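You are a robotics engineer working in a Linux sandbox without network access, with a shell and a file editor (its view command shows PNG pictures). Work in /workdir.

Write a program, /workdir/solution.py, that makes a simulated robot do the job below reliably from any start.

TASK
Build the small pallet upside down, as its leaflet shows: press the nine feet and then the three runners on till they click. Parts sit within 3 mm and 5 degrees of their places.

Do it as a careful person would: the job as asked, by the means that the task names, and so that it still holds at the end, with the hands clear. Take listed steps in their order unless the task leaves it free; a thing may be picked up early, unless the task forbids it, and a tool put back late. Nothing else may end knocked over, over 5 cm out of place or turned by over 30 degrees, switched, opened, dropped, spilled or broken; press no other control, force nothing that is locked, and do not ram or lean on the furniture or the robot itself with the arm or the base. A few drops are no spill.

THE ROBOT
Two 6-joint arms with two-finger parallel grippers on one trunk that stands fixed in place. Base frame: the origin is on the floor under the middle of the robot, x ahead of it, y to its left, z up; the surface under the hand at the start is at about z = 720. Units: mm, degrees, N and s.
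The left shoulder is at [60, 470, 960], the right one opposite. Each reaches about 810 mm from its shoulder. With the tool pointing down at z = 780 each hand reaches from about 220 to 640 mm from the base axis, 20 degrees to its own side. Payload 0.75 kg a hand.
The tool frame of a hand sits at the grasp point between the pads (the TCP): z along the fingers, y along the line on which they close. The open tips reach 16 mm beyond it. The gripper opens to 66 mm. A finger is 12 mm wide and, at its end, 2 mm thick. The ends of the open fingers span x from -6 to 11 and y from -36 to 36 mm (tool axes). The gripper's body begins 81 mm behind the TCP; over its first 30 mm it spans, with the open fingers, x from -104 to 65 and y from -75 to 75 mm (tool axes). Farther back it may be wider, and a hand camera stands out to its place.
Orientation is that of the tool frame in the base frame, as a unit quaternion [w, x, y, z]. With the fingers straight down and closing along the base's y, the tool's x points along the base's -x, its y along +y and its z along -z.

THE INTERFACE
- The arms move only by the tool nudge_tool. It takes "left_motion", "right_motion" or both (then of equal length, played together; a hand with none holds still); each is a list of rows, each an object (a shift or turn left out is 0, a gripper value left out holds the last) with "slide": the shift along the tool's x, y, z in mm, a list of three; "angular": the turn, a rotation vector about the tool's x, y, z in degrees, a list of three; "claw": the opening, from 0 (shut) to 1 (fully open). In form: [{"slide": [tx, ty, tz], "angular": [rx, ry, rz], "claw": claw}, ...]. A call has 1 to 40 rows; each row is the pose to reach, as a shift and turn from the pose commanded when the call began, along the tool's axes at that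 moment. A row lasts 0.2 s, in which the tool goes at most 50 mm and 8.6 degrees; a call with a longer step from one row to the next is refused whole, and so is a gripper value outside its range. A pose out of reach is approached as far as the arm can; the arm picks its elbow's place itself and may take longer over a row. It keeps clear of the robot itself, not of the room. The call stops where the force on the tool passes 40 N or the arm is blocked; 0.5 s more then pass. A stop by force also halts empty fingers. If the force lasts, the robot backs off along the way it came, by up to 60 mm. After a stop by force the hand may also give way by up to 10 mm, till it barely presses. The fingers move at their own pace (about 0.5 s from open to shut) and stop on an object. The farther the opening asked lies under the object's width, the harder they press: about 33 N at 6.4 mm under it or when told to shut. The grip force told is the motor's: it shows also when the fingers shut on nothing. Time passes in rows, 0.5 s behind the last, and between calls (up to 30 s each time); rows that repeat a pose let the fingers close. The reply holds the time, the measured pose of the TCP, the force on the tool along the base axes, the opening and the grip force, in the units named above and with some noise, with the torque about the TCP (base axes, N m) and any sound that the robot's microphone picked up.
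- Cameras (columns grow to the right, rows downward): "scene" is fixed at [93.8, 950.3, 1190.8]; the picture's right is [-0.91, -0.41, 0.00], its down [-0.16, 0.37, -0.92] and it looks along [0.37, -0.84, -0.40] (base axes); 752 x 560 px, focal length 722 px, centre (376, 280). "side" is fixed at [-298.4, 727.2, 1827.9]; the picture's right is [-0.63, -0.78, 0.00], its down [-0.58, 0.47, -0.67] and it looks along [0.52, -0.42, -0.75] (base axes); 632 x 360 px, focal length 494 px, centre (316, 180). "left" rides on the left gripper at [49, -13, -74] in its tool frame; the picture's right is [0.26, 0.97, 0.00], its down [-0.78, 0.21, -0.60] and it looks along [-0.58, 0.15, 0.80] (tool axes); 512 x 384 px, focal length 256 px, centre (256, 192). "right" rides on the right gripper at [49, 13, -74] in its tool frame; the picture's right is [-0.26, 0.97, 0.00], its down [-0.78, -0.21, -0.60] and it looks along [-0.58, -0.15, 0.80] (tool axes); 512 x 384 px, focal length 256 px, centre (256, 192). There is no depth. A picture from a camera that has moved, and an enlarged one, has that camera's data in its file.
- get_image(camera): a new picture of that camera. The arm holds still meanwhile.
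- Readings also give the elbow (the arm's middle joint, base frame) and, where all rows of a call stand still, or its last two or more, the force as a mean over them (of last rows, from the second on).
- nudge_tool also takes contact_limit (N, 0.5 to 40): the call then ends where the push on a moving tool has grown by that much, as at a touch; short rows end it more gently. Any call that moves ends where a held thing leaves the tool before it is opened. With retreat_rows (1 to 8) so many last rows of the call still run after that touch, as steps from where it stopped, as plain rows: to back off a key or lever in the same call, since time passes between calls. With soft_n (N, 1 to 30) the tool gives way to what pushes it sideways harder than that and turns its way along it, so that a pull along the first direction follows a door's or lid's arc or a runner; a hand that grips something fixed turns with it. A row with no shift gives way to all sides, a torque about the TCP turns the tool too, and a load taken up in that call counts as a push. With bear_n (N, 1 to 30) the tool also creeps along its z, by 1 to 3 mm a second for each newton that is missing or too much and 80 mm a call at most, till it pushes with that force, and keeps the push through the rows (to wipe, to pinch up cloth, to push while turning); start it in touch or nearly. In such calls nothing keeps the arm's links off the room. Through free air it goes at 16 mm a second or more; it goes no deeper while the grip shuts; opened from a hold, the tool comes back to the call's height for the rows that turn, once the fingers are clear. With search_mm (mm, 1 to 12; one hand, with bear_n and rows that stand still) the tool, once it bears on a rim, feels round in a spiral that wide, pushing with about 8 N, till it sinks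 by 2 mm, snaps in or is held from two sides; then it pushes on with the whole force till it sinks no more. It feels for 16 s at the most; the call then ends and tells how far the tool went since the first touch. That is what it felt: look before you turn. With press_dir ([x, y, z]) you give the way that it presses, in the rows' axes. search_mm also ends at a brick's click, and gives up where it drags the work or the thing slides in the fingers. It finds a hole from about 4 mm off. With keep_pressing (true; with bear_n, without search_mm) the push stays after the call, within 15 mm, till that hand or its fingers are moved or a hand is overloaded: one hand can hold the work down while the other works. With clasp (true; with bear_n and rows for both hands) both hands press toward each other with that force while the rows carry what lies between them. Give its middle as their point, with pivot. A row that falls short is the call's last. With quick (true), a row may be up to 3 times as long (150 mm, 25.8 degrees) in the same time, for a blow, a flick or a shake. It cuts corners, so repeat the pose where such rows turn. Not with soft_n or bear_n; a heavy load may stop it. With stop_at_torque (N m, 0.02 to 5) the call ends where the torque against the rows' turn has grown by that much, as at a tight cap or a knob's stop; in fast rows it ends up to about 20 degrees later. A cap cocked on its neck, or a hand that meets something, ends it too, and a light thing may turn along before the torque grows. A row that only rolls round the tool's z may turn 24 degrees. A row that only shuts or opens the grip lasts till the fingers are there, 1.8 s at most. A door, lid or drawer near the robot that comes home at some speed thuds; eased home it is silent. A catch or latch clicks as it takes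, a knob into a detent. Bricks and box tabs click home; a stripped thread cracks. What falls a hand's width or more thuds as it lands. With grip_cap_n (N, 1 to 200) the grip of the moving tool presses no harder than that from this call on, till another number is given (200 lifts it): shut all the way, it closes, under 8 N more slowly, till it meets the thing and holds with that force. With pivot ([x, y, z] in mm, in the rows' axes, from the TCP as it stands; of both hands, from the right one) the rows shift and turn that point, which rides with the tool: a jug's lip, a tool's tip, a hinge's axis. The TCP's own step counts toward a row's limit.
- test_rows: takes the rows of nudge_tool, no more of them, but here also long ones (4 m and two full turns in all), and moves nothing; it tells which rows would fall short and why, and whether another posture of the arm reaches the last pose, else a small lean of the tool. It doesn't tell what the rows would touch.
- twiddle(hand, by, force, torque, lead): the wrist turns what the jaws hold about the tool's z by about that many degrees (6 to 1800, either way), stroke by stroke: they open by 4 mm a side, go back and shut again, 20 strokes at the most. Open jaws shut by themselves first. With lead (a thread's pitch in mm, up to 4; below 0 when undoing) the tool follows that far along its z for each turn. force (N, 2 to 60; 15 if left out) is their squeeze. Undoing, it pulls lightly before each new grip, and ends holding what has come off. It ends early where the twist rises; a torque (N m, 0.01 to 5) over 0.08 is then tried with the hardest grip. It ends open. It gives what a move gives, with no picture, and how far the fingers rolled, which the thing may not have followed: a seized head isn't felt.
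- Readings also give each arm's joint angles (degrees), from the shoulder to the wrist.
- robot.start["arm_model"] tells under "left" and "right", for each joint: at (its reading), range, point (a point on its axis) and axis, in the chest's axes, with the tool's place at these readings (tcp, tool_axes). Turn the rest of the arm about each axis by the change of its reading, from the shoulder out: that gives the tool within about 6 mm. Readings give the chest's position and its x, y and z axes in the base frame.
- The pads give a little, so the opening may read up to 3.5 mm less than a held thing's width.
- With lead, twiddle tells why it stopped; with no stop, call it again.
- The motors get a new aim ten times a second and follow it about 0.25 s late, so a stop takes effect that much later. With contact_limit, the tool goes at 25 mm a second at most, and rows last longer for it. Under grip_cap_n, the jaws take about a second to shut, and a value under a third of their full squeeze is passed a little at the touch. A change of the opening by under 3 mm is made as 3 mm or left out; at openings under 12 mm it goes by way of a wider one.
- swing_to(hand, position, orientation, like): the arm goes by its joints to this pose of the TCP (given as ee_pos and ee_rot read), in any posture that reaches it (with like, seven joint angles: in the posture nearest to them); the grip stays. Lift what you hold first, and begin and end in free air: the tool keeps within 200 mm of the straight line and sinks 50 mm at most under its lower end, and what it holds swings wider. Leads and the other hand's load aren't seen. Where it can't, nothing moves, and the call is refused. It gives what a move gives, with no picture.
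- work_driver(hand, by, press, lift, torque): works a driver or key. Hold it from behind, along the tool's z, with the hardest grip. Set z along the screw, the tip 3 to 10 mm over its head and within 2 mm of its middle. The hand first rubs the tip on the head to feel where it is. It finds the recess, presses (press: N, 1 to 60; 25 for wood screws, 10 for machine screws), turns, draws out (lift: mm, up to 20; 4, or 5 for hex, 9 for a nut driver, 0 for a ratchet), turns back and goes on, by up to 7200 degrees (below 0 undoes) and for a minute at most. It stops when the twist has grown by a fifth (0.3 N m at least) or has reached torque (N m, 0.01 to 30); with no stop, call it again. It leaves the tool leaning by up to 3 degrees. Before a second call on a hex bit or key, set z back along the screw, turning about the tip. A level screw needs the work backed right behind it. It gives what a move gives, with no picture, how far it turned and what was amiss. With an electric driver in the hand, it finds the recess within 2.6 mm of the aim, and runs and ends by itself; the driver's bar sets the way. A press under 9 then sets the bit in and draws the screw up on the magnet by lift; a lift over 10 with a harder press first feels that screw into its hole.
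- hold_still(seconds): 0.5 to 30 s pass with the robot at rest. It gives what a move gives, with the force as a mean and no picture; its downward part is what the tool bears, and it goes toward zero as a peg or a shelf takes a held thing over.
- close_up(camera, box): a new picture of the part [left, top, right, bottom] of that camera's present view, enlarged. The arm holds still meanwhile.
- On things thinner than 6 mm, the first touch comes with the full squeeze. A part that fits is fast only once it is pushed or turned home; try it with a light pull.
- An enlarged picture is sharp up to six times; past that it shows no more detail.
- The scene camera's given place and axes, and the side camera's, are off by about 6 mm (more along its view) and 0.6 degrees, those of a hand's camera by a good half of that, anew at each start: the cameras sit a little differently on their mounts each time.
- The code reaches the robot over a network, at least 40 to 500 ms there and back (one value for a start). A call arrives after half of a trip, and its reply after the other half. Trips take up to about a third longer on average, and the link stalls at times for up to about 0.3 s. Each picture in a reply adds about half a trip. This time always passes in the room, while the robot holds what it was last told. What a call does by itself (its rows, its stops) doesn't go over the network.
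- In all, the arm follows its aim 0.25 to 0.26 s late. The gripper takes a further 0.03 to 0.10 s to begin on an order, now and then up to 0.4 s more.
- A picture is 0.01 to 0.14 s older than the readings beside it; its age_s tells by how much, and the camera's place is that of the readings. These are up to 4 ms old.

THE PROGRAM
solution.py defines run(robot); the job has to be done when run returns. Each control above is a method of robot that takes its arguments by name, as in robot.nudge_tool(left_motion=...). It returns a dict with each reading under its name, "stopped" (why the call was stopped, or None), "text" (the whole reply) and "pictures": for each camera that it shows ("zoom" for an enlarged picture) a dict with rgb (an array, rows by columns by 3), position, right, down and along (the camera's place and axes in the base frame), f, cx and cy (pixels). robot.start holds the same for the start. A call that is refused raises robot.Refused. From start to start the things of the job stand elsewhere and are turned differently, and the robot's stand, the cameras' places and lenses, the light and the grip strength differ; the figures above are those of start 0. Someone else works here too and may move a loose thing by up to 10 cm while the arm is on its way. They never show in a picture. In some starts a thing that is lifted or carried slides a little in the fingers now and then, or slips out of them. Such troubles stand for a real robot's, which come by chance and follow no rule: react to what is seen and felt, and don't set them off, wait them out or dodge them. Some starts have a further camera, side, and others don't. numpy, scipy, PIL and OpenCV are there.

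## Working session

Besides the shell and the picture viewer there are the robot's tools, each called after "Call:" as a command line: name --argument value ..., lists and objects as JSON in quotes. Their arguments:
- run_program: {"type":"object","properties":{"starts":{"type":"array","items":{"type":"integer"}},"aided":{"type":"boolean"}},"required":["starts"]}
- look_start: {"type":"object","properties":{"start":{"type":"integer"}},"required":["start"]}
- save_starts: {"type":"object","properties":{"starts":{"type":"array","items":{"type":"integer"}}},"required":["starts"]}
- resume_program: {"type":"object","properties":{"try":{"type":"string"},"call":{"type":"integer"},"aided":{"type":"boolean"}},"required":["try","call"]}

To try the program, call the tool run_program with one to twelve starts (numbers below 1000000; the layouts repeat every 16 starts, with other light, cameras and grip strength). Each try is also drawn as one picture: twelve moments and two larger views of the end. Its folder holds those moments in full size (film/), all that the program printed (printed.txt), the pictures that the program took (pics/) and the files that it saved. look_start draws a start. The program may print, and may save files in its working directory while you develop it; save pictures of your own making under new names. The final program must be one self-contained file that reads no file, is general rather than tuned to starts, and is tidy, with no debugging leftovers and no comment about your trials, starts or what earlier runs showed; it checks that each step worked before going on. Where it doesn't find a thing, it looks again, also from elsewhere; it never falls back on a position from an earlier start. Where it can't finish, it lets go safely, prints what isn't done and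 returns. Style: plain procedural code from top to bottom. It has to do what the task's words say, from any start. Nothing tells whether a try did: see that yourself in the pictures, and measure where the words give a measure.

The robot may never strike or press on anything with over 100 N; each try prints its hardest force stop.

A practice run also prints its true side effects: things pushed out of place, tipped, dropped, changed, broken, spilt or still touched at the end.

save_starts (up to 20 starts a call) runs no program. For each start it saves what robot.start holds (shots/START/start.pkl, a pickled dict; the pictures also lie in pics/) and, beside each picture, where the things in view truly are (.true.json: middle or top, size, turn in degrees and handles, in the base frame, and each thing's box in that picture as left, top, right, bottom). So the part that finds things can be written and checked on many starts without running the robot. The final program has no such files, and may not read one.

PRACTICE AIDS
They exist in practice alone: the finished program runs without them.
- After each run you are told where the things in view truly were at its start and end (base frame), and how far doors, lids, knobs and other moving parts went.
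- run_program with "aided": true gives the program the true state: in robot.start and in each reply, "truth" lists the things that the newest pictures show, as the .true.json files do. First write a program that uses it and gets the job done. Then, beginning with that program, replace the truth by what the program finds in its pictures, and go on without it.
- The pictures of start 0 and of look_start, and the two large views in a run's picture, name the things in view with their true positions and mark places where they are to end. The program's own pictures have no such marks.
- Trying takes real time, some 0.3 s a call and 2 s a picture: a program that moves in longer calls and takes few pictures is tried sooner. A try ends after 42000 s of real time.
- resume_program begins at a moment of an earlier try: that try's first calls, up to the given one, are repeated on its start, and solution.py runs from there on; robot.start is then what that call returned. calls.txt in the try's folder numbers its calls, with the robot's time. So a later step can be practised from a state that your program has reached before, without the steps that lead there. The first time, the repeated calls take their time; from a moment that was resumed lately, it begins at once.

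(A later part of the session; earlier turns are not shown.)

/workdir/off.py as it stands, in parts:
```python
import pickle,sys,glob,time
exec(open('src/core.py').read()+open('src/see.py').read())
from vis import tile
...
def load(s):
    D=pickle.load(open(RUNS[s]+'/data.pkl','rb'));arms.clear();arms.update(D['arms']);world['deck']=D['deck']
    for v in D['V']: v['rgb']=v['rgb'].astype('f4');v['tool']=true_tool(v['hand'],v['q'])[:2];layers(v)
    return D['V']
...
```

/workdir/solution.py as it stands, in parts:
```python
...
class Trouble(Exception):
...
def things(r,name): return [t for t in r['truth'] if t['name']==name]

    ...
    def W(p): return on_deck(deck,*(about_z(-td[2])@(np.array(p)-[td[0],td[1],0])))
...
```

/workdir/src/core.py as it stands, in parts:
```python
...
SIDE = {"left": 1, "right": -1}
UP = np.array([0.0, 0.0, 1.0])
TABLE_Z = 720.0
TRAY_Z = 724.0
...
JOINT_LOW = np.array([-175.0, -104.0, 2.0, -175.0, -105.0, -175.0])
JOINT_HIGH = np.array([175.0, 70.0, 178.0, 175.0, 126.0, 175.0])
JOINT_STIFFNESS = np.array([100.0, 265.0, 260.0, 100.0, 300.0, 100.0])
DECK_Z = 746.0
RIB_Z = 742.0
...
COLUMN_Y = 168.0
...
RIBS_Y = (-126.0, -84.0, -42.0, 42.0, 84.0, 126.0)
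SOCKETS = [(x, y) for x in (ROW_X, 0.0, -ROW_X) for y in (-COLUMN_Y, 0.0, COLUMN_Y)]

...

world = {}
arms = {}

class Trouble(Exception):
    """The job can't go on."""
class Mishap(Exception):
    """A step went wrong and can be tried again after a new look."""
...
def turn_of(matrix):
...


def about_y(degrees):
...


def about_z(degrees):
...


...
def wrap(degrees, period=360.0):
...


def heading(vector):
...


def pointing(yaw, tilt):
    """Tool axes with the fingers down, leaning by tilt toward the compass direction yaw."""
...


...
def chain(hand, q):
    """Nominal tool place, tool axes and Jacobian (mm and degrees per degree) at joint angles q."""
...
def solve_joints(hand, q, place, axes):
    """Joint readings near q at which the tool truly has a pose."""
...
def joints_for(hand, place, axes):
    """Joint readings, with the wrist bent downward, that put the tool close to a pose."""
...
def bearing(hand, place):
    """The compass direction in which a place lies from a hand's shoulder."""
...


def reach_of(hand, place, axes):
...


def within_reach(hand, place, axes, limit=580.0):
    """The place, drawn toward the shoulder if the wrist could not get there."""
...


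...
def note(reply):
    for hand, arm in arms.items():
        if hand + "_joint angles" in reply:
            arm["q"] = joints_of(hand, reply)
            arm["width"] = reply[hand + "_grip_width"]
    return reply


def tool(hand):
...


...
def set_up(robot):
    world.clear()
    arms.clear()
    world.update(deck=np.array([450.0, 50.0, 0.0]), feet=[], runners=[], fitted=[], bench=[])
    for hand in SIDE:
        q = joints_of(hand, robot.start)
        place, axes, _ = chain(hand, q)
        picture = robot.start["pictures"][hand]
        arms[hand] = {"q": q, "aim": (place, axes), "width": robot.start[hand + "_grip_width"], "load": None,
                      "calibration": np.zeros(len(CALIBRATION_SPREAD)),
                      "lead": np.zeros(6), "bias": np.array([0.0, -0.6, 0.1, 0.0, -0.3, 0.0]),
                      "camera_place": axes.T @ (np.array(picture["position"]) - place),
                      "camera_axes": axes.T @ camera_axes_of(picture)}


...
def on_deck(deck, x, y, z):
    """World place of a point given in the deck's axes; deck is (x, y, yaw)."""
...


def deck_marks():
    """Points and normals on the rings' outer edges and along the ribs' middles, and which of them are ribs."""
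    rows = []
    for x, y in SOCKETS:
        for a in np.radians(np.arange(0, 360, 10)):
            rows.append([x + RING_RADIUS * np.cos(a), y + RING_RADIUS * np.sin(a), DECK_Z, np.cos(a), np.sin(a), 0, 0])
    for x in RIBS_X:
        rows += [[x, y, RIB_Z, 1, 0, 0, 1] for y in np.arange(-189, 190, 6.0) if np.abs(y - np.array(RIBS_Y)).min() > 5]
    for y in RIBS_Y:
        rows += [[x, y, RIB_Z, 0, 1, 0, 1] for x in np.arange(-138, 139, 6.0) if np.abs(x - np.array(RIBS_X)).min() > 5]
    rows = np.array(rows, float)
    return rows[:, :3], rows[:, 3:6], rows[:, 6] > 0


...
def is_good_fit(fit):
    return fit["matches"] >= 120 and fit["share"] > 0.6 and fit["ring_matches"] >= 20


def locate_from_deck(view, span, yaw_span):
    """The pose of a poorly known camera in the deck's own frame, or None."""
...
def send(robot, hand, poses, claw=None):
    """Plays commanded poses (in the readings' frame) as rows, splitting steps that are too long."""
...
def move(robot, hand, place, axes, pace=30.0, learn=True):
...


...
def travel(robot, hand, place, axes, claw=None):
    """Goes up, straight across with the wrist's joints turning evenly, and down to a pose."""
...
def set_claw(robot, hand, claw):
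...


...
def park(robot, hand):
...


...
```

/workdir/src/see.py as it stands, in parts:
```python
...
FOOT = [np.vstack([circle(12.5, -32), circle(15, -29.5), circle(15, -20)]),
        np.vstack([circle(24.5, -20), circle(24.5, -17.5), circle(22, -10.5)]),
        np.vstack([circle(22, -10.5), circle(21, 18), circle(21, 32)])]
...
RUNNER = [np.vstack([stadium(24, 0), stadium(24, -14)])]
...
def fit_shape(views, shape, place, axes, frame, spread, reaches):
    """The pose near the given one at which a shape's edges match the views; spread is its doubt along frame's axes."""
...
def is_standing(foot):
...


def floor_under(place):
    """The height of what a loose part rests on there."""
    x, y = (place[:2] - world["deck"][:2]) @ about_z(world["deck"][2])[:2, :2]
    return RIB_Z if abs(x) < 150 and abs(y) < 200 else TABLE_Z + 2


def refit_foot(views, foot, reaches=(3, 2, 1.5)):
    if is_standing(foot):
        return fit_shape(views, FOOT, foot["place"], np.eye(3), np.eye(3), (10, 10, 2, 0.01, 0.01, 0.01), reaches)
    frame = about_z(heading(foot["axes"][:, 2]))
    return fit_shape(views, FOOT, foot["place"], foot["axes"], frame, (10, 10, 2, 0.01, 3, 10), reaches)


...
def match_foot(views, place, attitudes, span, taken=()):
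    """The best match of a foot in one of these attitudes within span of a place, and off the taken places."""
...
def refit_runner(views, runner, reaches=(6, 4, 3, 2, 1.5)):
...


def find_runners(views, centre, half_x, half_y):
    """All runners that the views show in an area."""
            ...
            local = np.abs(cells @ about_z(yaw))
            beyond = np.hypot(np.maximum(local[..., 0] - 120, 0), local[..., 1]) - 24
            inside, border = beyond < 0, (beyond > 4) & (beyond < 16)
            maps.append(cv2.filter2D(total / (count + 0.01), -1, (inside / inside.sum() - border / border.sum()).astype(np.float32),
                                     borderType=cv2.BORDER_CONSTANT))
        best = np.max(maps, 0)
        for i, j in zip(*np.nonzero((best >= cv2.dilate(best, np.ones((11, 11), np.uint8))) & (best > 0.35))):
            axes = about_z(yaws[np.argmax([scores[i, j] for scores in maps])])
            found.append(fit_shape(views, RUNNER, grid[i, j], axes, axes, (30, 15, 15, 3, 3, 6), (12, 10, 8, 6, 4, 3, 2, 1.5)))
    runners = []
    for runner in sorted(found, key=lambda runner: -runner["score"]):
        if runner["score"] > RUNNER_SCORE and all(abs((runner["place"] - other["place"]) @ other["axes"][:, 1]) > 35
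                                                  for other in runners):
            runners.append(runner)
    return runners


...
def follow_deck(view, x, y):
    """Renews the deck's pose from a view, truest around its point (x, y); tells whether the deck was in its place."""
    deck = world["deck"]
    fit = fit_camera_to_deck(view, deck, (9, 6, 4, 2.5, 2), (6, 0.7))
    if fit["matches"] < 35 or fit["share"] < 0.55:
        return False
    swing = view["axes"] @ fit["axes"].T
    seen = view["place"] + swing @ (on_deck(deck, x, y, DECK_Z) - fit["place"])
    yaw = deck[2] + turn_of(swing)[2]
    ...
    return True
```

View /workdir/v/a.png

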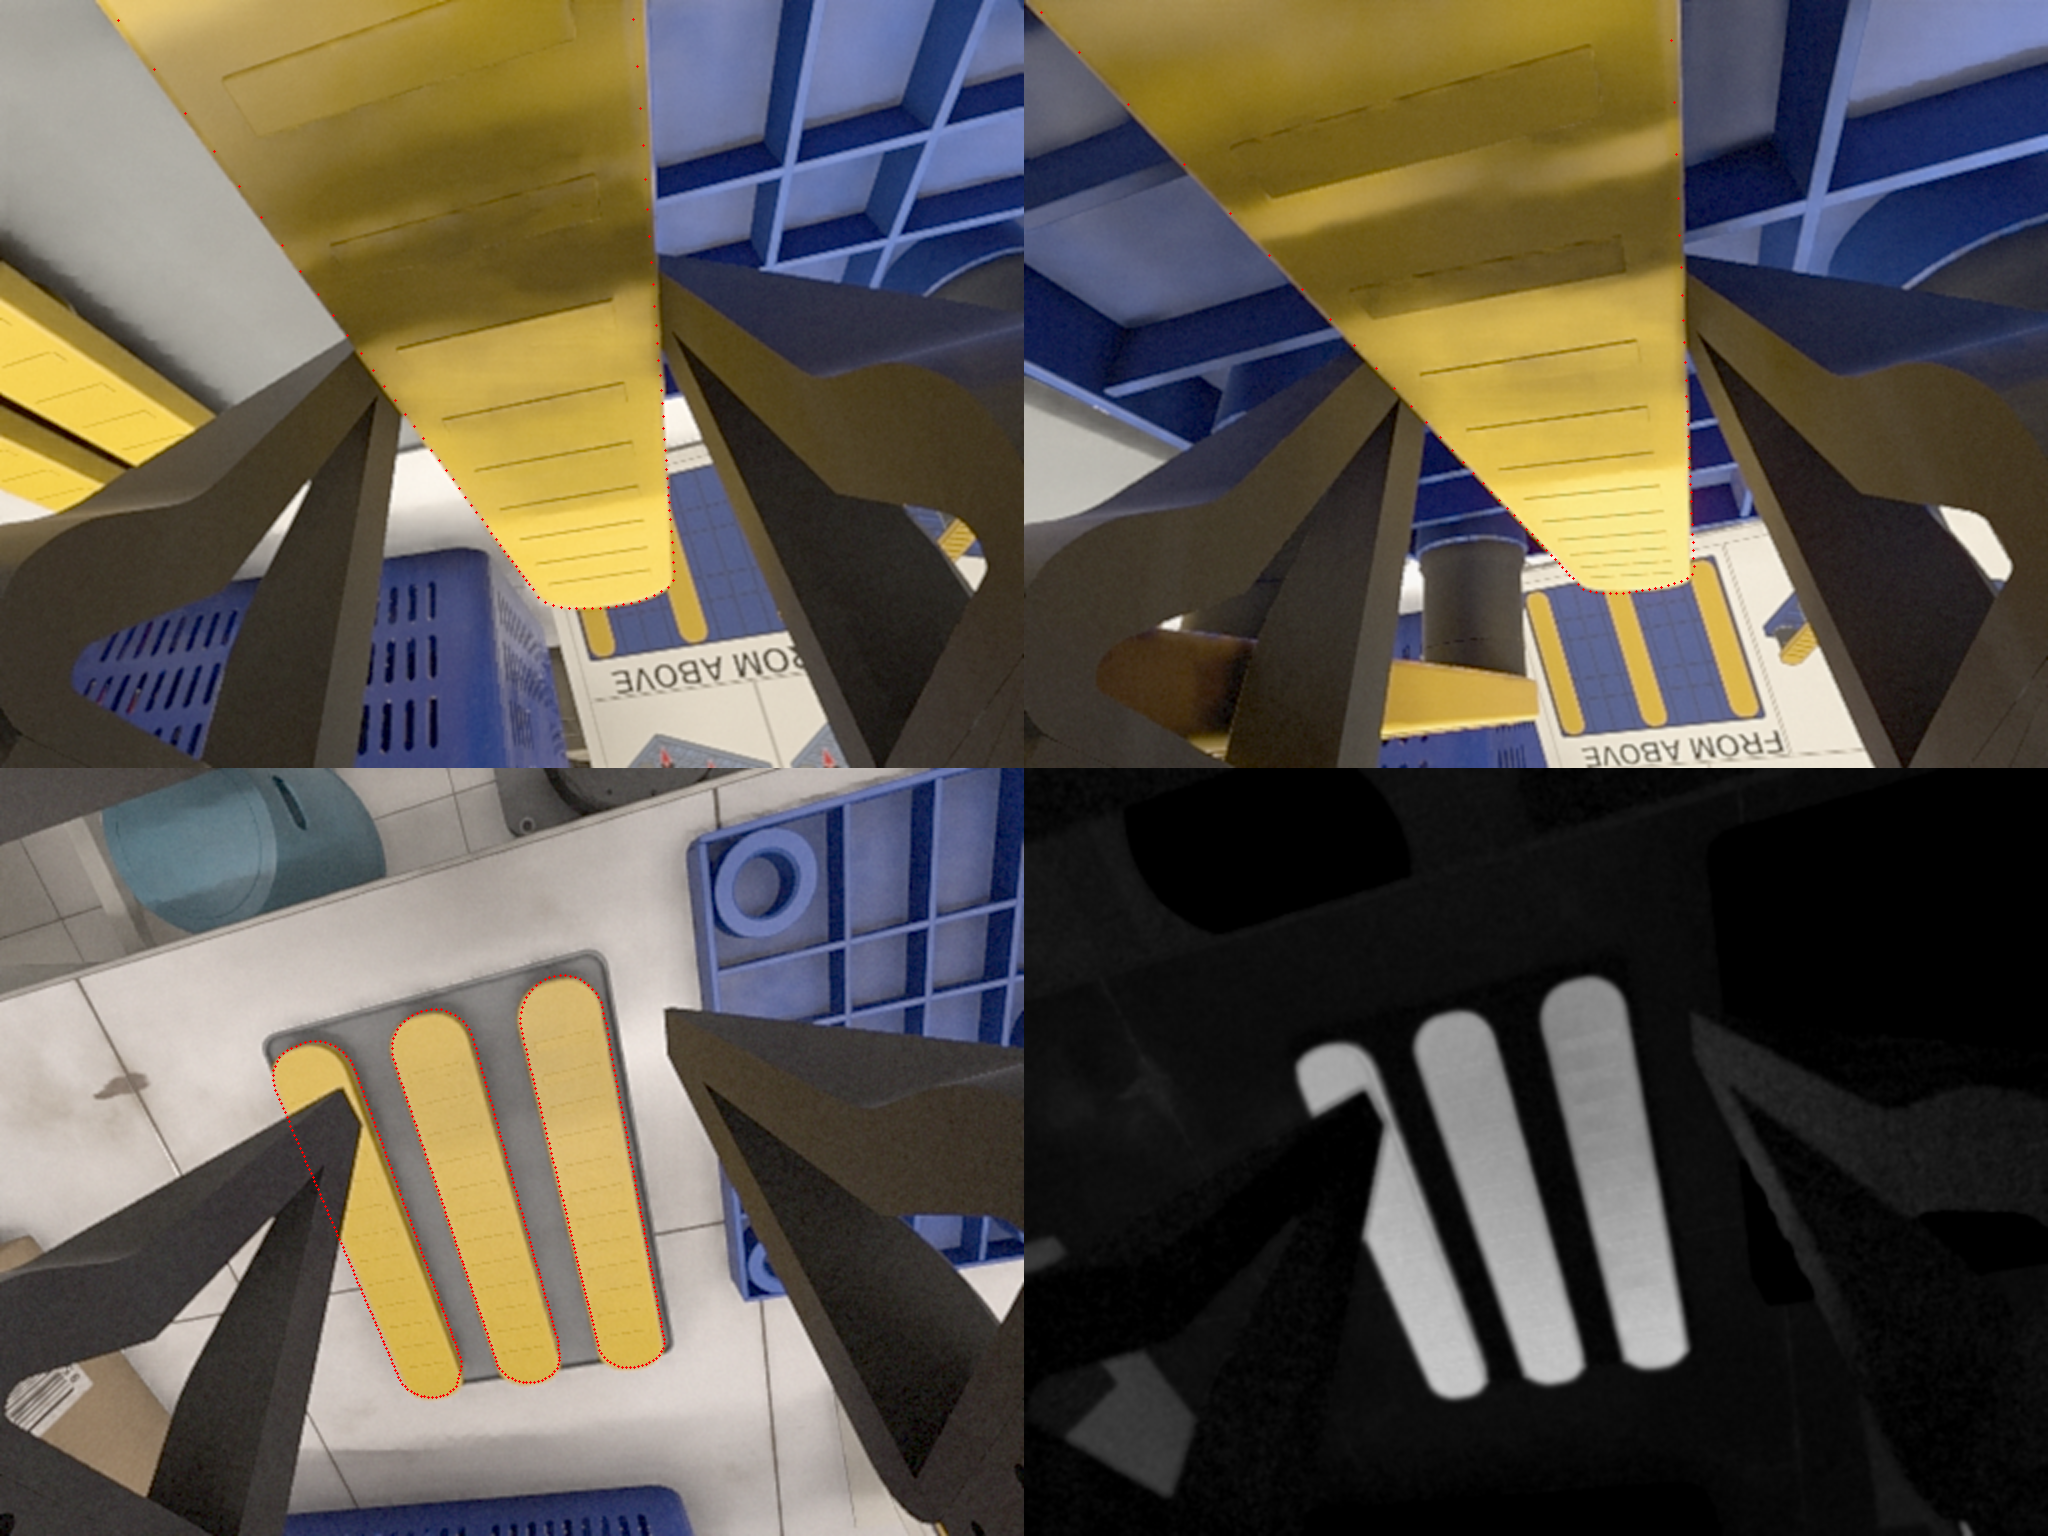

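```bash
cd /workdir && cat > src/job.py <<'EOF'


# ---------------------------------------------------------------- planning

def goal_at(shape, place, axes, on_the_deck, cost=0.0, seat=False):
    """A pose for a part, in the deck's axes or the base's; a seat is one where the part is pressed home."""
    return {"shape": shape, "place": np.array(place, float), "axes": axes, "on_deck": on_the_deck, "cost": cost, "seat": seat}


def part_at(goal):
    deck = world["deck"] if goal["on_deck"] else np.zeros(3)
    return {"shape": goal["shape"], "place": on_deck(deck, *goal["place"]), "axes": about_z(deck[2]) @ goal["axes"]}


def hold(shape, point, tilt, roll=0.0, back=0.0, claw=1.0, cost=0.0):
    """A way to hold a part at one of its points, given as the part's pose in the tool's axes."""
    axes = (pointing(0.0, tilt) @ about_z(roll)).T
    return {"shape": shape, "place": back * UP - axes @ point, "axes": axes, "claw": claw, "cost": cost}


STANDING_HOLDS = [hold(FOOT, [0, 0, 14], tilt, cost=0.4 * tilt) for tilt in range(10, 46, 5)]
RAISING_HOLDS = [hold(FOOT, [0, 0, 8], 50, back=back, cost=1.5 * back) for back in (0, 3)]
LYING_HOLDS = [hold(FOOT, [0, 0, 8], tilt, roll, back, 0.9, 0.3 * abs(tilt - 90) + 1.5 * back)
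               for tilt in range(50, 131, 10) for roll in (0, 180) for back in (2, 6, 10)]
RUNNER_HOLDS = [hold(RUNNER, [x, 0, -3], tilt, claw=0.92, cost=0.4 * tilt - 0.5 * x)
                for tilt in range(12, 37, 4) for x in (0, -12, -24)]

# Places on the deck where one hand can leave a part for the other: a foot in a cell, a runner's pegs on cross ribs.
FOOT_STOPS = [goal_at(FOOT, [-59.15, y, 762], np.eye(3), True) for y in (-105, -63, 63, 105)]
RUNNER_STOPS = [goal_at(RUNNER, [-34.5, side * y, RIB_Z + 26], np.eye(3), True, 0.2 * abs(y - 84))
                for side in (-1, 1) for y in (60, 72, 84, 96, 108)]
LYING_STOPS = [goal_at(FOOT, [-59.15, y, RIB_Z + 23], about_z(yaw) @ about_y(90), True)
               for y in (-84, -60, 60, 84) for yaw in (0, 180)]


def hand_points(width):
    """Points on the fingers, and on the rail and the cameras behind them, in the tool's axes."""
    fingers = [[x * (6.5 + 0.29 * back), side * (width / 2 + outer * (3 + 0.42 * back)), 16 - back]
               for back in range(0, 73, 12) for x in (-1, 0, 1) for outer in (0, 1) for side in (-1, 1)]
    rail = [[x, y, -81] for x in (-25, 25) for y in range(-75, 76, 25)]
    cameras = [[x, y, z] for x, z in ((45, -62), (65, -72), (65, -90), (-60, -111), (-104, -111)) for y in (-25, 0, 25)]
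    return np.array(fingers + rail + cameras, float)


def gap_to(part, points):
    local = (points - part["place"]) @ part["axes"]
    if part["shape"] is FOOT:
        beyond = np.c_[np.hypot(local[:, 0], local[:, 1]) - 23, np.abs(local[:, 2]) - 32]
    else:
        beyond = np.abs(local + 13 * UP) - [144, 24, 13]
    return (np.linalg.norm(np.maximum(beyond, 0), axis=1) + np.minimum(beyond.max(1), 0)).min()


def pose_cost(hand, place, axes, points, parts):
    """How poor a tool pose is: near the arm's limits, with a straight wrist, or close to other things."""
    reach = max(reach_of(hand, place, axes), reach_of(hand, place - 40 * axes[:, 2], axes))
    if reach > 602:
        return IMPOSSIBLE
    q = joints_for(hand, place, axes)
    cost = 0.03 * max(reach - 560, 0) ** 2 + 0.1 * max(28 - q[4], 0) ** 2 + 0.05 * (abs(q[3]) + abs(q[5]))
    cost += 10 * np.maximum(np.maximum(JOINT_LOW - q, q - JOINT_HIGH) + 10, 0).sum() + 20 * abs(axes[2, 1])
    points = points @ axes.T + place
    gaps = [(points[:, 2] - floor_under(points)).min()]
    gaps += [gap_to(part, points) for part in parts if np.linalg.norm(part["place"] - place) < 280]
    x, y, z = in_deck(points[points[:, 2] > 775]).T
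    into_leaflet = np.where(np.abs(y - 50) < 250, x - 175 - 0.5 * (z - TABLE_Z), 0).max(initial=0)
    return cost + into_leaflet + sum(0.3 * max(10 - gap, 0) ** 2 + 10 * max(1 - gap, 0) for gap in gaps)


def tool_pose(load, part, spin):
    axes = part["axes"] @ about_z(spin) @ load["axes"].T
    return part["place"] - axes @ load["place"], axes


def best_spin(hand, load, part, others):
    """The cost of the best way to have a held part in a pose, and its turn about the part's own axis."""
    points, choices = hand_points(66 * load["claw"]), [(IMPOSSIBLE, 0)]
    for spin in range(0, 360, 10 if part["shape"] is FOOT else 180):
        place, axes = tool_pose(load, part, spin)
        if axes[2, 2] < -0.55:
            choices.append((pose_cost(hand, place, axes, points, others), spin))
    return min(choices)


def parts_besides(part):
    return [other for other in world["loose"] if other is not part] + [part_at(seat) for seat in world["fitted"]]


def plan(hand, part, holds, goals, others):
    """The cheapest of these holds and goals for one hand."""
    best = {"cost": IMPOSSIBLE}
    for load in holds:
        cost, spin = best_spin(hand, load, part, others)
        for goal in goals:
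            total = cost + load["cost"] + goal["cost"]
            if total < best["cost"]:
                total += best_spin(hand, load, part_at(goal), others)[0]
            if total < best["cost"]:
                best = {"cost": total, "hand": hand, "load": load, "spin": spin, "goal": goal, "holds": holds}
    return best


def cheapest(plans):
    return min(plans, key=lambda choice: choice["cost"])


def bench_goals(others, height, attitudes):
    """Poses on the places of the tray that have been cleared."""
    spots = [np.r_[spot, TRAY_Z + height] for spot in world["bench"]]
    spots = [spot for spot in spots if all(gap_to(other, spot[None]) > 38 for other in others)]
    return [goal_at(FOOT, spot, axes, False, 0.1 * np.linalg.norm(spot[:2] - np.mean(world["bench"], 0)))
            for spot in spots for axes in attitudes]


def route_to_seat(part, seat, others):
    """The next move of an upright part: to its seat, or to a stop where the other hand takes it over."""
    holds, stops = (STANDING_HOLDS, FOOT_STOPS) if part["shape"] is FOOT else (RUNNER_HOLDS, RUNNER_STOPS)
    plans = [plan(hand, part, holds, [seat], others) for hand in SIDE]
    if cheapest(plans)["cost"] > 40:
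        for hand, second in (("left", "right"), ("right", "left")):
            goals = [dict(stop, cost=stop["cost"] + 15 + plan(second, part_at(stop), holds, [seat], others)["cost"])
                     for stop in stops]
            plans.append(plan(hand, part, holds, goals, others))
    return cheapest(plans)


def route_to_upright(foot, others):
    """The next move of a fallen foot: onto its peg, or to a place where it lies handier for that."""
    raising = plan("left", foot, RAISING_HOLDS, bench_goals(others, 32, [np.eye(3)]), others)
    if raising["cost"] < 55:
        return raising
    goals = bench_goals(others, 23, [about_z(yaw) @ about_y(93) for yaw in range(0, 360, 30)])
    for goal in goals:
        goal["cost"] += best_spin("left", RAISING_HOLDS[-1], part_at(goal), others)[0]
    laying = plan("left", foot, LYING_HOLDS, sorted(goals, key=lambda goal: goal["cost"])[:12], others)
    if laying["cost"] < FEASIBLE or floor_under(foot["place"]) < RIB_Z:
        return cheapest([raising, dict(laying, cost=laying["cost"] + 10)])
    goals = [dict(stop, cost=plan("left", part_at(stop), LYING_HOLDS[::3], [stop], others)["cost"]) for stop in LYING_STOPS]
    return plan("right", foot, LYING_HOLDS, goals, others)


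def next_move(seat):
    """The loose part to take next for a seat, and the plan for it; parts on the deck go first, fallen ones last."""
    parts = [part for part in world["loose"] if part["shape"] is seat["shape"]]
    parts.sort(key=lambda part: (floor_under(part["place"]) < RIB_Z, not is_standing(part),
                                 part["place"][0] + 0.2 * part["place"][1] if part["shape"] is FOOT else -part["place"][1]))
    choices = []
    for part in parts:
        others = parts_besides(part)
        fallen = part["shape"] is FOOT and not is_standing(part)
        choices.append(dict(route_to_upright(part, others) if fallen else route_to_seat(part, seat, others), part=part))
        if choices[-1]["cost"] < FEASIBLE:
            break
    if not choices or cheapest(choices)["cost"] > 2 * FEASIBLE:
        raise Mishap("no part for the next seat is in sight and within reach")
    return cheapest(choices)


# ---------------------------------------------------------------- looking round

# Where a hand looks from: place from the deck's middle (y toward the hand's side), height and tilt.
FOOT_STATIONS = [(-150, 260, 950, -15), (-150, 420, 950, -15), (-10, 430, 950, -12), (110, 380, 940, 0),
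                 (110, 220, 940, 5), (-10, 250, 950, -12)]
RUNNER_STATIONS = [(-90, 300, 960, -15), (-60, 400, 960, -15)]
DECK_STATIONS = [(-170, 110, 950, -10), (-30, 130, 950, -5), (-70, 20, 940, 10), (-190, 0, 950, -5)]


def look_from(robot, hand, station, jitter=0.0):
    x, y, z, tilt = station
    place = on_deck(world["deck"], x + jitter, SIDE[hand] * y - jitter, z)
    axes = pointing(bearing(hand, place), tilt)
    travel(robot, hand, within_reach(hand, place, axes, 570.0), axes)
    return look(robot, hand)


def use_hand(robot, hand):
    """Takes the other hand out of the way."""
    park(robot, "right" if hand == "left" else "left")


def find_deck(robot, hand):
    for station in DECK_STATIONS:
        view = look_from(robot, hand, station)
        fit = locate_from_deck(view, 140, 30)
        if fit:
            swing = view["axes"] @ fit["axes"].T
            world["deck"] = np.r_[(view["place"] - swing @ (fit["place"] - DECK_Z * UP))[:2], heading(swing[:, 0])]
            return
    raise Trouble("the deck can't be found")


def survey(robot, shape, expected):
    """Finds the loose parts of a kind: on and around their tray and, if some are missing, on the deck as well."""
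    hand, stations = ("left", FOOT_STATIONS) if shape is FOOT else ("right", RUNNER_STATIONS)
    other = "right" if hand == "left" else "left"
    views, jitter = [], 25.0 * (world["surveys"] % 3) * (-1) ** world["surveys"]
    world["surveys"] += 1
    for eye, places in ((hand, stations), (hand, DECK_STATIONS), (other, DECK_STATIONS)):
        use_hand(robot, eye)
        views += [look_from(robot, eye, station, jitter) for station in places]
        if places is DECK_STATIONS and not follow_deck(views[-3], 0.0, 0.0):
            find_deck(robot, eye)
        low, high = (-260, 620) if places is DECK_STATIONS else (120, 620)
        centre = world["deck"][:2] + [40, SIDE[hand] * (low + high) / 2]
        found = (find_feet if shape is FOOT else find_runners)(views, centre, 300, (high - low) / 2)
        world["loose"] = [part for part in found if all(np.linalg.norm(part["place"] - part_at(seat)["place"]) > 20
                                                        for seat in world["fitted"])]
        if len(world["loose"]) >= expected:
            break


def sight_pose(hand, part):
    """A tool pose from which the hand's camera sees a part well."""
    if part["shape"] is RUNNER:
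        axes = pointing(wrap(heading(part["axes"][:, 0]), 180), 0)
        return within_reach(hand, part["place"] + axes @ [120, 0, -160], axes, 575.0), axes
    for tilt in range(5, 41, 5):
        axes = pointing(bearing(hand, part["place"]), tilt)
        place = part["place"] + axes @ [12, 0, -108]
        place[2] = max(place[2], 858.0)
        if reach_of(hand, place, axes) < 572:
            break
    return within_reach(hand, place, axes), axes


def refit(views, part):
    return refit_foot(views, part, (4, 3, 2, 1.5)) if part["shape"] is FOOT else refit_runner(views, part)


def inspect(robot, hand, part, claw=None):
    """Looks at a part from close by and renews its pose; gives the view."""
    travel(robot, hand, *sight_pose(hand, part), claw)
    view = look(robot, hand)
    if part["shape"] is FOOT:
        yaws = [0] if is_standing(part) else [0, -15, 15, -30, 30, 180]
        seen = match_foot([view], part["place"], [about_z(yaw) @ part["axes"] for yaw in yaws], 15)
    else:
        seen = refit_runner([view], part, (12, 10, 8, 6, 4, 3, 2, 1.5))
    if seen["score"] < 0.45:
        raise Mishap("a part is not where it was")
    part.update(seen)
    return view


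# ---------------------------------------------------------------- handling parts

def take(robot, choice):
    """Picks up the chosen part."""
    hand, part = choice["hand"], choice["part"]
    use_hand(robot, hand)
    first_view = inspect(robot, hand, part, 1.0)
    choice = plan(hand, part, choice["holds"], [choice["goal"]], parts_besides(part))
    if choice["cost"] > 2 * FEASIBLE:
        raise Mishap("a part can't be gripped where it lies")
    load = choice["load"]
    place, axes = tool_pose(load, part, choice["spin"])
    travel(robot, hand, place - 80 * axes[:, 2], axes, load["claw"])
    move(robot, hand, place - 55 * axes[:, 2], axes)
    view = look(robot, hand)
    seen = refit([view], part)
    if seen["score"] < 0.3 or np.linalg.norm(seen["place"] - part["place"]) > 7:
        raise Mishap("a part has moved")
    part.update(refit([first_view, view], part))
    place, axes = tool_pose(load, part, choice["spin"])
    move(robot, hand, place - 28 * axes[:, 2], axes, 15.0)
    settle(robot, hand, place, axes, 2.0)
    set_claw(robot, hand, 0.0)
    if abs(arms[hand]["width"] - (44.5 if part["shape"] is FOOT else 47.0)) > 5:
        raise Mishap("the grip missed a part")
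    offset = (part["place"] - tool(hand)[0]) @ tool(hand)[1] * [1, 0, 1]
    pitch = turn_of(tool(hand)[1].T @ axes)[1]
    arms[hand]["load"] = dict(load, place=offset, axes=about_y(pitch) @ load["axes"], goal=choice["goal"])
    world["loose"] = [other for other in world["loose"] if other is not part]


def line_up(robot, hand):
    """Brings the held part just over its goal, looking at both on the way; gives the tool's pose at the goal."""
    load = arms[hand]["load"]
    goal = load["goal"]
    spin = best_spin(hand, load, part_at(goal), parts_besides(None))[1]
    place, axes = tool_pose(load, part_at(goal), spin)
    travel(robot, hand, within_reach(hand, np.r_[place[:2], max(place[2] + 60, 868)], axes, 592.0), axes)
    for height in (38.0, 20.0):
        view = look(robot, hand)
        seen = fit_load(view, load)
        if seen["score"] > 0.45:
            load.update(place=seen["place"], axes=seen["axes"])
        if goal["on_deck"] and not follow_deck(view, *goal["place"][:2]):
            find_deck(robot, hand)
            raise Mishap("the deck has moved")
        place, axes = tool_pose(load, part_at(goal), spin)
        move(robot, hand, place + (height + 12) * UP, axes, 20.0)
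        settle(robot, hand, place + height * UP, axes, 4.0 if height > 20 else 2.0)
    return place, axes


def press(robot, hand, place, axes, until_snap):
    """Pushes the held part down harder step by step, then eases off; gives how far it stands over its seat."""
    arm, snaps = arms[hand], world["snaps"]
    seated = solve_joints(hand, arm["q"], place, axes)
    per_newton = np.degrees(np.degrees(chain(hand, seated)[2][:3].T @ -UP) / 1000 / JOINT_STIFFNESS)
    for force in range(4, 41, 6):
        aim = seated + arm["bias"] + [0, 1.2, 0, 0, 0, 0] + force * per_newton
        stopped = send(robot, hand, [chain(hand, aim)[:2]] * 2)["stopped"]
        height = tool(hand)[0][2] - place[2]
        if stopped or (force >= 10 and height > 7) or (until_snap and world["snaps"] > snaps):
            break
    arm["lead"][:] = 0
    send(robot, hand, [chain(hand, arm["q"])[:2]] * 2)
    return height


def let_go(robot, hand, claw=1.0):
    """Opens the fingers and draws them back."""
    arms[hand]["load"] = None
    set_claw(robot, hand, claw)
    place, axes = tool(hand)
    move(robot, hand, place - 55 * axes[:, 2], axes, 20.0, False)


def deliver(robot, hand):
    """Puts the held part down at its goal, or presses it home if that is its seat."""
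    load, snaps = arms[hand]["load"], world["snaps"]
    goal = load["goal"]
    place, axes = line_up(robot, hand)
    move(robot, hand, place + (2.0 if goal["seat"] else -1.5) * UP, axes, 10.0, False)
    height = tool(hand)[0][2] - place[2]
    for _ in range(3):
        if goal["seat"] and world["snaps"] == snaps:
            height = press(robot, hand, place, axes, load["shape"] is FOOT)
        if height > 7:
            raise Mishap("a part doesn't go down into its place")
    let_go(robot, hand, load["claw"])
    part = part_at(goal)
    if not goal["seat"]:
        world["loose"].append(part)
        return
    seen = refit([look(robot, hand)], part)
    if seen["score"] < 0.4 or np.linalg.norm(seen["place"] - part["place"]) > 7:
        inspect(robot, hand, part)
    if world["snaps"] == snaps:
        raise Mishap("a part didn't click")
    world["fitted"].append(goal)


def fill_seat(robot, seat, remaining):
    """Moves parts until one is pressed into the seat; looks round again after whatever goes wrong."""
    count, mishaps, must_look = len(world["fitted"]), 0, not world["loose"]
    for _ in range(16):
        try:
            if not any(arm["load"] for arm in arms.values()):
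                if must_look:
                    clear_hands(robot)
                    survey(robot, seat["shape"], remaining)
                    must_look = False
                    note_bench()
                take(robot, next_move(seat))
            deliver(robot, "left" if arms["left"]["load"] else "right")
        except Mishap as mishap:
            print("trying again:", mishap)
            mishaps += 1
            must_look = not any(arm["load"] for arm in arms.values())
        if len(world["fitted"]) > count:
            return
        if mishaps >= 6:
            break
    raise Trouble("no part could be pressed into the next seat")


def note_bench():
    """Keeps the places where the feet first stood, for standing fallen ones up later."""
    if not world["bench"]:
        spots = np.array([part["place"][:2] for part in world["loose"] if is_standing(part)])
        world["bench"] = [0.8 * spot + 0.2 * spots.mean(0) for spot in spots]


def clear_hands(robot):
    for hand in SIDE:
        if tool(hand)[0][2] < 835 or arms[hand]["width"] < 55:
            let_go(robot, hand)


def stop_safely(robot):
    """Sets a held part down on what is under its goal, and takes both hands away."""
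    for hand, arm in arms.items():
        try:
            if arm["load"]:
                part = part_at(arm["load"]["goal"])
                place, axes = tool_pose(arm["load"], part, best_spin(hand, arm["load"], part, [])[1])
                travel(robot, hand, place + 40 * UP, axes)
                move(robot, hand, place + 5 * UP, axes, 10.0, False)
        except Mishap as mishap:
            print(mishap)
    clear_hands(robot)
    for hand in SIDE:
        park(robot, hand)


def run(robot):
    set_up(robot)
    seats = [goal_at(FOOT, [x, y, FOOT_SEAT_Z], np.eye(3), True, seat=True) for x, y in SOCKETS]
    seats += [goal_at(RUNNER, [0, y, RUNNER_SEAT_Z], np.eye(3), True, seat=True) for y in (COLUMN_Y, 0, -COLUMN_Y)]
    try:
        for hand in ("left", "right"):
            use_hand(robot, hand)
            calibrate(robot, hand, hand == "right")
        for number, seat in enumerate(seats):
            world["loose"] = [part for part in world["loose"] if part["shape"] is seat["shape"]]
            fill_seat(robot, seat, sum(later["shape"] is seat["shape"] for later in seats[number:]))
        print("The pallet is built.")
    except (Trouble, Mishap, robot.Refused) as trouble:
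        done = len(world["fitted"])
        print(f"Not finished ({trouble}): {max(9 - done, 0)} feet and {min(12 - done, 3)} runners are not pressed on.")
    try:
        stop_safely(robot)
    except (Mishap, robot.Refused) as trouble:
        print("The hands could not be parked:", trouble)
EOF
python - <<'EOF'
s=open('src/core.py').read()
s=s.replace("feet=[], runners=[], fitted=[], bench=[])","loose=[], fitted=[], bench=[], snaps=0, surveys=0)")
s=s.replace('''            arm["width"] = reply[hand + "_grip_width"]
    return reply''','''            arm["width"] = reply[hand + "_grip_width"]
    world["snaps"] += sum("snap" in line or "click" in line for line in reply["text"].splitlines() if "heard" in line)
    return reply''')
s=s.replace('''SOCKETS = [''','''FOOT_SEAT_Z = 766.0
RUNNER_SEAT_Z = 812.0
SOCKETS = [''')
s=s.replace('''world = {}
''','''# Costs of a planned move.
FEASIBLE = 150.0
IMPOSSIBLE = 1e4

world = {}
''')
s=s.replace('''def deck_marks():''','''def in_deck(points):
    return (points - np.r_[world["deck"][:2], 0.0]) @ about_z(world["deck"][2])


def floor_under(points):
    """The height of what a loose part rests on there."""
    local = np.abs(in_deck(points))
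    return np.where((local[..., 0] < 152) & (local[..., 1] < 202), RIB_Z, TABLE_Z + 2)


def deck_marks():''')
s=s.replace('''fit["share"] > 0.6 and fit["ring_matches"] >= 20''','''fit["share"] > 0.6 and (fit["ring_matches"] >= 20 or len(world["fitted"]) > 2)''')
open('src/core.py','w').write(s)
s=open('src/see.py').read()
i=s.index('def floor_under'); j=s.index('def refit_foot')
s=s[:i]+s[j:]
s=s.replace('''    if fit["matches"] < 35 or fit["share"] < 0.55:
        return False
''','''    if fit["matches"] < 30 or fit["share"] < 0.55:
        return fit["share"] >= 0.55
''')
s=s.replace('''            found.append(fit_shape(views, RUNNER, grid[i, j], axes, axes, (30, 15, 15, 3, 3, 6), (12, 10, 8, 6, 4, 3, 2, 1.5)))
''','''            runner = fit_shape(views, RUNNER, grid[i, j], axes, axes, (30, 15, 15, 0.1, 3, 6), (12, 10, 8, 6, 4, 3, 2, 1.5))
            if runner["place"][2] < 760 and floor_under(runner["place"]) < RIB_Z:
                runner = refit_runner(views, {"place": np.r_[runner["place"][:2], TRAY_Z + 26],
                                              "axes": about_z(heading(runner["axes"][:, 0]))})
            found.append(runner)
''')
open('src/see.py','w').write(s)
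EOF
cat > src/dbg.py <<'EOF'


import pickle, time
np.set_printoptions(precision=1,suppress=True,linewidth=170)
DBG={'n':0,'views':[],'t':0,'td':None}
LOGF=open('log.txt','w')
def L(*a): print(*a,file=LOGF,flush=True)
def err(hand,p,R):
    a,b=tool(hand); return np.r_[a-p,turn_of(b@R.T)]
def pack(view):
    v={k:x for k,x in view.items() if k in('place','axes','f','centre','q','width','tool')};v['jpg']=cv2.imencode('.png',view['rgb'].astype('u1'))[1];return v
def strip(p): return dict(p,shape='FOOT' if p['shape'] is FOOT else 'RUNNER',goal=None)
def truth(robot,name,place):
    if 'truth' not in robot.start: return ''
    T=robot.get_image(camera='scene')['truth'];dk=[t for t in T if t['name']=='pallet deck']
    if not dk or DBG['td'] is None: return ''
    td,wd=DBG['td'];W=lambda p:on_deck(wd,*(about_z(-td[2])@(np.array(p)-[td[0],td[1],0])))
    ts=[t for t in T if t['name']==name]
    d=np.r_[W(dk[0]['centre'])[:2]-world['deck'][:2],wrap(dk[0]['yaw']+90-td[2]+wd[2]-world['deck'][2],180)]
    if not ts: return f'deckerr {d}'
    t=min(ts,key=lambda t:np.linalg.norm(W(t['centre'])-place))
    return f"TRUE-est {W(t['centre'])+[0,0,13*(name=='pallet runner')]-place} tilt {t['tilt']} yaw {wrap(t['yaw']+90-td[2]+wd[2],180):.1f} deckerr {d}"
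def nm(p): return 'pallet foot' if p['shape'] is FOOT else 'pallet runner'
_note=note
def note(r):
    DBG['t']=r.get('time');DBG['n']+=1;DBG['r']=r
    e=[l for l in r['text'].split('\n') if not l.startswith(('left_','right_','chest','time','left joints','right joints','stops so far'))]
    if e: L('      >>',DBG['n'],[x[:150] for x in e])
    return _note(r)
_look=look
def look(robot,hand):
    v=_look(robot,hand);k=len(DBG['views']);DBG['views'].append(k);DBG['n']+=1
    pickle.dump(dict(pack(v),hand=hand,deck=world['deck'],load=arms[hand]['load'] and strip(arms[hand]['load'])),open(f'v{k:03d}.pkl','wb'));v['k']=k;return v
_cal=calibrate
def calibrate(robot,hand,k):
    _cal(robot,hand,k);L('calibrated',hand,arms[hand]['calibration'],world['deck'])
    if 'truth' in robot.start and hand=='left':
        dk=[t for t in robot.start['truth'] if t['name']=='pallet deck'][0];DBG['td']=(np.array(dk['centre'][:2]+[wrap(dk['yaw']+90,180)]),world['deck'].copy())
_survey=survey
def survey(robot,shape,n):
    k=len(DBG['views']);_survey(robot,shape,n);L('survey views',k,len(DBG['views']),'expected',n,[f"{p['place'].round(0)} t{np.degrees(np.arccos(p['axes'][2,2])):.0f} {p['score']:.2f}" for p in world['loose']])
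_next=next_move
def next_move(seat):
    t=time.process_time();c=_next(seat);g=c['goal']
    L(f"t={DBG['t']} call~{DBG['n']} SEAT {len(world['fitted'])} {c['hand']} {c['part']['place']} -> {g['place']} seat={g['seat']} cost {c['cost']:.0f} tilt {np.degrees(np.arccos(-c['load']['axes'][2,2])):.0f} cpu {time.process_time()-t:.1f}");return c
_refit=refit
def refit(views,part):
    s=_refit(views,part);L('   refit',[v['k'] for v in views],s['place']-part['place'],f"{s['score']:.2f}");return s
_inspect=inspect
def inspect(robot,hand,part,claw=None):
    p=part['place'].copy();v=_inspect(robot,hand,part,claw);L('   inspect',v['k'],part['place']-p,f"{part['score']:.2f}",truth(robot,nm(part),part['place']));return v
_settle=settle
def settle(robot,hand,p,R,tol):
    n=DBG['n'];_settle(robot,hand,p,R,tol);L('   settle',DBG['n']-n,err(hand,p,R),'q',arms[hand]['q'].round(0),f'reach {reach_of(hand,p,R):.0f}')
_take=take
def take(robot,c):
    _take(robot,c);a=arms[c['hand']];L('   took',a['width'],a['load']['place'])
_fl=fit_load
def fit_load(view,load):
    s=_fl(view,load);L('   load',view['k'],s['place']-load['place'],turn_of(s['axes']@load['axes'].T),f"{s['score']:.2f}");return s
_fd=follow_deck
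def follow_deck(view,x,y):
    d=world['deck'].copy();ok=_fd(view,x,y);L('   deck',ok,world['deck']-d,DBG['fit']);return ok
_fc=fit_camera_to_deck
def fit_camera_to_deck(*a):
    f=_fc(*a);DBG['fit']=(f['matches'],f['ring_matches'],round(float(f['share']),2));return f
_lu=line_up
def line_up(robot,hand):
    r=_lu(robot,hand);ld=arms[hand]['load'];p,R=tool(hand);L('   lined',truth(robot,nm(ld),p+R@ld['place']));return r
_press=press
def press(robot,hand,p,R,u):
    n=DBG['n'];e=err(hand,p,R);h=_press(robot,hand,p,R,u);L('   press steps',DBG['n']-n-1,f'h {h:.1f} before',e,'after',err(hand,p,R));return h
_lg=let_go
def let_go(robot,hand,claw=1.0):
    ld=arms[hand]['load'];p,R=tool(hand);_lg(robot,hand,claw)
    if ld: L('   let go at',p+R@ld['place']-part_at(ld['goal'])['place'],truth(robot,nm(ld),part_at(ld['goal'])['place']))
_mi=Mishap.__init__
def mi(self,m): _mi(self,m);L('!!! MISHAP',m,'call~',DBG['n'],'view',len(DBG['views'])-1,'t',DBG['t'])
Mishap.__init__=mi
EOF
cat > mk.sh <<'EOF'
#!/bin/bash
cd /workdir; if [ "$1" = final ]; then cat src/core.py src/see.py src/job.py > solution.py; else cat src/core.py src/see.py src/job.py src/dbg.py > solution.py; fi; python -c "import ast;ast.parse(open('solution.py').read())"
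EOF
chmod +x mk.sh; ./mk.sh
sed -i "s#open('src/see.py').read())#open('src/see.py').read()+open('src/job.py').read())#; s#world\['deck'\]=D\['deck'\]#world.update(deck=D['deck'],loose=[],fitted=[],bench=[])#" off.py
cat > t9.py <<'EOF'
exec(open('off.py').read())
np.set_printoptions(precision=0)
LY=pickle.load(open('found.pkl','rb'))
for s in map(int,sys.argv[1:]):
    V=load(s);d=world['deck'];print('LAYOUT',s,d)
    world['loose']=[dict(f,shape=FOOT) for f in LY[s] if f['score']>.56];note_bench()
    seats = [goal_at(FOOT, [x, y, FOOT_SEAT_Z], np.eye(3), True, seat=True) for x, y in SOCKETS]
    seats += [goal_at(RUNNER, [0, y, RUNNER_SEAT_Z], np.eye(3), True, seat=True) for y in (COLUMN_Y, 0, -COLUMN_Y)]
    for n,seat in enumerate(seats):
        if n==9: world['loose']=find_runners(V[9:11],d[:2]+[0,-350],260,220)
        for k in range(6):
            t=time.time();c=next_move(seat);h=c['hand'];g=c['goal'];o=parts_besides(c['part'])
            p,R=tool_pose(c['load'],c['part'],c['spin']);c2,sp=best_spin(h,c['load'],part_at(g),o);p2,R2=tool_pose(c['load'],part_at(g),sp)
            print(n,h[0],c['part']['place'],'->',g['place'],f"cost {c['cost']:.0f} ang {np.degrees(np.arccos(-c['load']['axes'][2,2])):.0f}",c['load']['place'],f"slope {np.degrees(np.arcsin(R[2,1])):.0f}",joints_for(h,p,R)[3:],int(reach_of(h,p,R)),'|',joints_for(h,p2,R2)[3:],int(reach_of(h,p2,R2)),f'{c2:.0f} {time.time()-t:.1f}s')
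            world['loose']=[x for x in world['loose'] if x is not c['part']]
            if g['seat']: world['fitted'].append(g);break
            world['loose'].append(part_at(g))
EOF
python t9.py 12 10
```

```text
LAYOUT 12 [496. -26.   1.]
0 l [393. 249. 757.] -> [-59.  63. 762.] cost 29 ang 10 [ 2.  0. 14.] slope -0 [  9.  28. -24.] 367 | [ 2. 54. -0.] 539 0 0.5s
0 r [436.  36. 762.] -> [ 118. -168.  766.] cost 9 ang 20 [ 5.  0. 13.] slope 0 [-3. 48.  4.] 558 | [ 0. 46. -6.] 547 0 0.1s
1 l [393. 325. 757.] -> [-59. 105. 762.] cost 76 ang 10 [ 2.  0. 14.] slope 0 [ 14.  25. -39.] 332 | [ 3. 48. -4.] 508 0 0.5s
1 r [435.  78. 762.] -> [118.   0. 766.] cost 53 ang 45 [10.  0. 10.] slope 0 [ 52.  28. -73.] 537 | [ 3. 20. -6.] 566 29 0.5s
2 l [392. 400. 757.] -> [118. 168. 766.] cost 18 ang 25 [ 6.  0. 13.] slope -0 [-32.  46. 132.] 352 | [ 1. 41.  2.] 557 0 0.1s
3 l [481. 249. 757.] -> [-59.  63. 762.] cost 30 ang 10 [ 2.  0. 14.] slope 0 [  9.  38. -29.] 443 | [ 2. 54. -0.] 539 0 0.5s
3 r [436.  36. 762.] -> [   0. -168.  766.] cost 9 ang 20 [ 5.  0. 13.] slope 0 [-3. 48.  4.] 558 | [-3. 28.  3.] 443 0 0.1s
4 l [481. 325. 757.] -> [  0.   0. 766.] cost 20 ang 30 [ 7.  0. 12.] slope -0 [-42.  45. 114.] 420 | [ 3. 36. -1.] 560 0 0.1s
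5 l [480. 401. 757.] -> [  0. 168. 766.] cost 4 ang 10 [ 2.  0. 14.] slope 0 [ 2. 30. -1.] 391 | [ 3. 48. -3.] 509 0 0.1s
6 l [568. 402. 757.] -> [-59.  63. 762.] cost 36 ang 10 [ 2.  0. 14.] slope 0 [ 10.  45. -40.] 484 | [ 2. 54. -0.] 539 0 0.6s
6 r [436.  36. 762.] -> [-118. -168.  766.] cost 14 ang 20 [ 5.  0. 13.] slope 0 [-3. 48.  4.] 558 | [ 31.  28. -75.] 366 5 0.1s
7 l [566. 340. 747.] -> [405. 327. 747.] cost 22 ang 90 [8. 0. 2.] slope -0 [ 6. 63. 53.] 535 | [ 2. 41. -7.] 392 0 0.4s
7 l [405. 327. 747.] -> [476. 327. 756.] cost 12 ang 50 [6. 0. 5.] slope 0 [-2. 94. -4.] 521 | [-32.  93. 144.] 535 9 0.1s
7 l [476. 327. 756.] -> [-118.    0.  766.] cost 4 ang 10 [ 2.  0. 14.] slope 0 [ 3. 32. -2.] 404 | [ 2. 58. -2.] 555 0 0.1s
8 l [702. 198. 743.] -> [405. 327. 747.] cost 242 ang 90 [ 8.  0. 10.] slope 40 [ -3.  22. -90.] 564 | [ 2. 42. -7.] 392 0 0.2s
8 l [405. 327. 747.] -> [476. 327. 756.] cost 12 ang 50 [6. 0. 5.] slope 0 [-2. 94. -4.] 521 | [-32.  93. 144.] 535 9 0.1s
8 l [476. 327. 756.] -> [-118.  168.  766.] cost 5 ang 10 [ 2.  0. 14.] slope 0 [ 3. 32. -2.] 404 | [ 3. 36. -4.] 421 0 0.1s
9 r [ 464. -298.  750.] -> [-34.  60. 768.] cost 130 ang 36 [-2.  0. -2.] slope -0 [   9.   94. -165.] 545 | [-40.  55.  79.] 574 58 0.2s
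9 l [460.  33. 768.] -> [  0. 168. 812.] cost 24 ang 12 [-12.   0.  -0.] slope 0 [-9. 60. 57.] 558 | [-8. 52. 47.] 504 5 0.0s
10 r [ 464. -376.  750.] -> [  0.   0. 812.] cost 35 ang 12 [-24.   0.   2.] slope -0 [-11.  20.  23.] 346 | [-12.  69.  53.] 574 10 0.0s
11 r [ 464. -455.  751.] -> [   0. -168.  812.] cost 15 ang 12 [-1.  0. -3.] slope 0 [-3. 21.  3.] 357 | [-11.  48.  40.] 479 4 0.0s
LAYOUT 10 [509. -22.  -0.]
0 l [435. 247. 757.] -> [-59.  63. 762.] cost 32 ang 10 [ 2.  0. 14.] slope -0 [  8.  30. -26.] 403 | [ 2. 53. -3.] 545 0 0.5s
0 r [450.  42. 762.] -> [ 118. -168.  766.] cost 11 ang 25 [ 6.  0. 13.] slope 0 [-6. 42.  2.] 560 | [-1. 39. -8.] 547 0 0.1s
1 l [434. 323. 758.] -> [-59.  63. 762.] cost 140 ang 10 [ 2.  0. 14.] slope -0 [ 11.  28. -40.] 372 | [ 2. 53. -3.] 545 0 0.5s
1 r [450.  42. 762.] -> [118.   0. 766.] cost 119 ang 45 [10.  0. 10.] slope 0 [ 55.  27. -84.] 524 | [-1. 25. -7.] 583 94 0.4s
2 l [434. 399. 758.] -> [118. 168. 766.] cost 21 ang 30 [ 7.  0. 12.] slope -0 [-31.  55. 136.] 411 | [ 2. 33. -1.] 555 0 0.1s
3 l [524. 248. 756.] -> [-59.  63. 762.] cost 35 ang 10 [ 2.  0. 14.] slope 0 [  7.  42. -31.] 482 | [ 2. 53. -3.] 545 0 0.5s
3 r [450.  42. 762.] -> [   0. -168.  766.] cost 14 ang 25 [ 6.  0. 13.] slope 0 [-6. 42.  2.] 560 | [-28.  27.  43.] 452 4 0.1s
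4 l [523. 324. 757.] -> [  0.   0. 766.] cost 21 ang 30 [ 7.  0. 12.] slope -0 [-47.  32.  96.] 424 | [ 4. 36. -5.] 566 2 0.1s
5 l [522. 400. 757.] -> [  0. 168. 766.] cost 5 ang 10 [ 2.  0. 14.] slope 0 [ 2. 33. -2.] 432 | [-0. 48.  6.] 520 0 0.1s
6 l [611. 325. 756.] -> [-59.  63. 762.] cost 39 ang 10 [ 2.  0. 14.] slope 0 [  8.  54. -41.] 542 | [ 2. 53. -3.] 545 0 0.6s
6 r [450.  42. 762.] -> [-118. -168.  766.] cost 17 ang 25 [ 6.  0. 13.] slope 0 [-6. 42.  2.] 560 | [-47.  28.  84.] 374 7 0.1s
7 l [611. 401. 756.] -> [-118.    0.  766.] cost 5 ang 10 [ 2.  0. 14.] slope 0 [ 2. 47. -4.] 520 | [-0. 56.  6.] 557 0 0.1s
8 l [721. 364. 743.] -> [521. 326. 747.] cost 78 ang 60 [ 7.  0. 14.] slope 20 [-31.  26. -97.] 549 | [32. 71. 50.] 524 4 0.4s
8 l [521. 326. 747.] -> [521. 326. 756.] cost 15 ang 50 [6. 0. 5.] slope 0 [39. 78. 47.] 537 | [-44.  80. 132.] 529 9 0.1s
8 l [521. 326. 756.] -> [-118.  168.  766.] cost 5 ang 10 [ 2.  0. 14.] slope 0 [ 2. 35. -4.] 448 | [-0. 34.  5.] 428 0 0.1s
9 r [ 553. -312.  750.] -> [-34.  60. 768.] cost 225 ang 36 [-2.  0. -2.] slope -0 [-78.  21. 100.] 421 | [-40.  60.  71.] 592 151 0.6s
9 l [475.  38. 768.] -> [  0. 168. 812.] cost 24 ang 12 [-12.   0.  -0.] slope 0 [-10.  58.  54.] 562 | [-8. 51. 44.] 513 5 0.0s
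10 r [ 538. -390.  751.] -> [  0.   0. 812.] cost 42 ang 20 [-24.   0.   5.] slope -0 [-28.  20.  44.] 399 | [-21.  64.  55.] 575 11 0.2s
11 r [ 524. -468.  750.] -> [   0. -168.  812.] cost 11 ang 12 [-1.  0. -3.] slope 0 [-9. 29. 13.] 422 | [-13.  50.  37.] 496 4 0.0s
```

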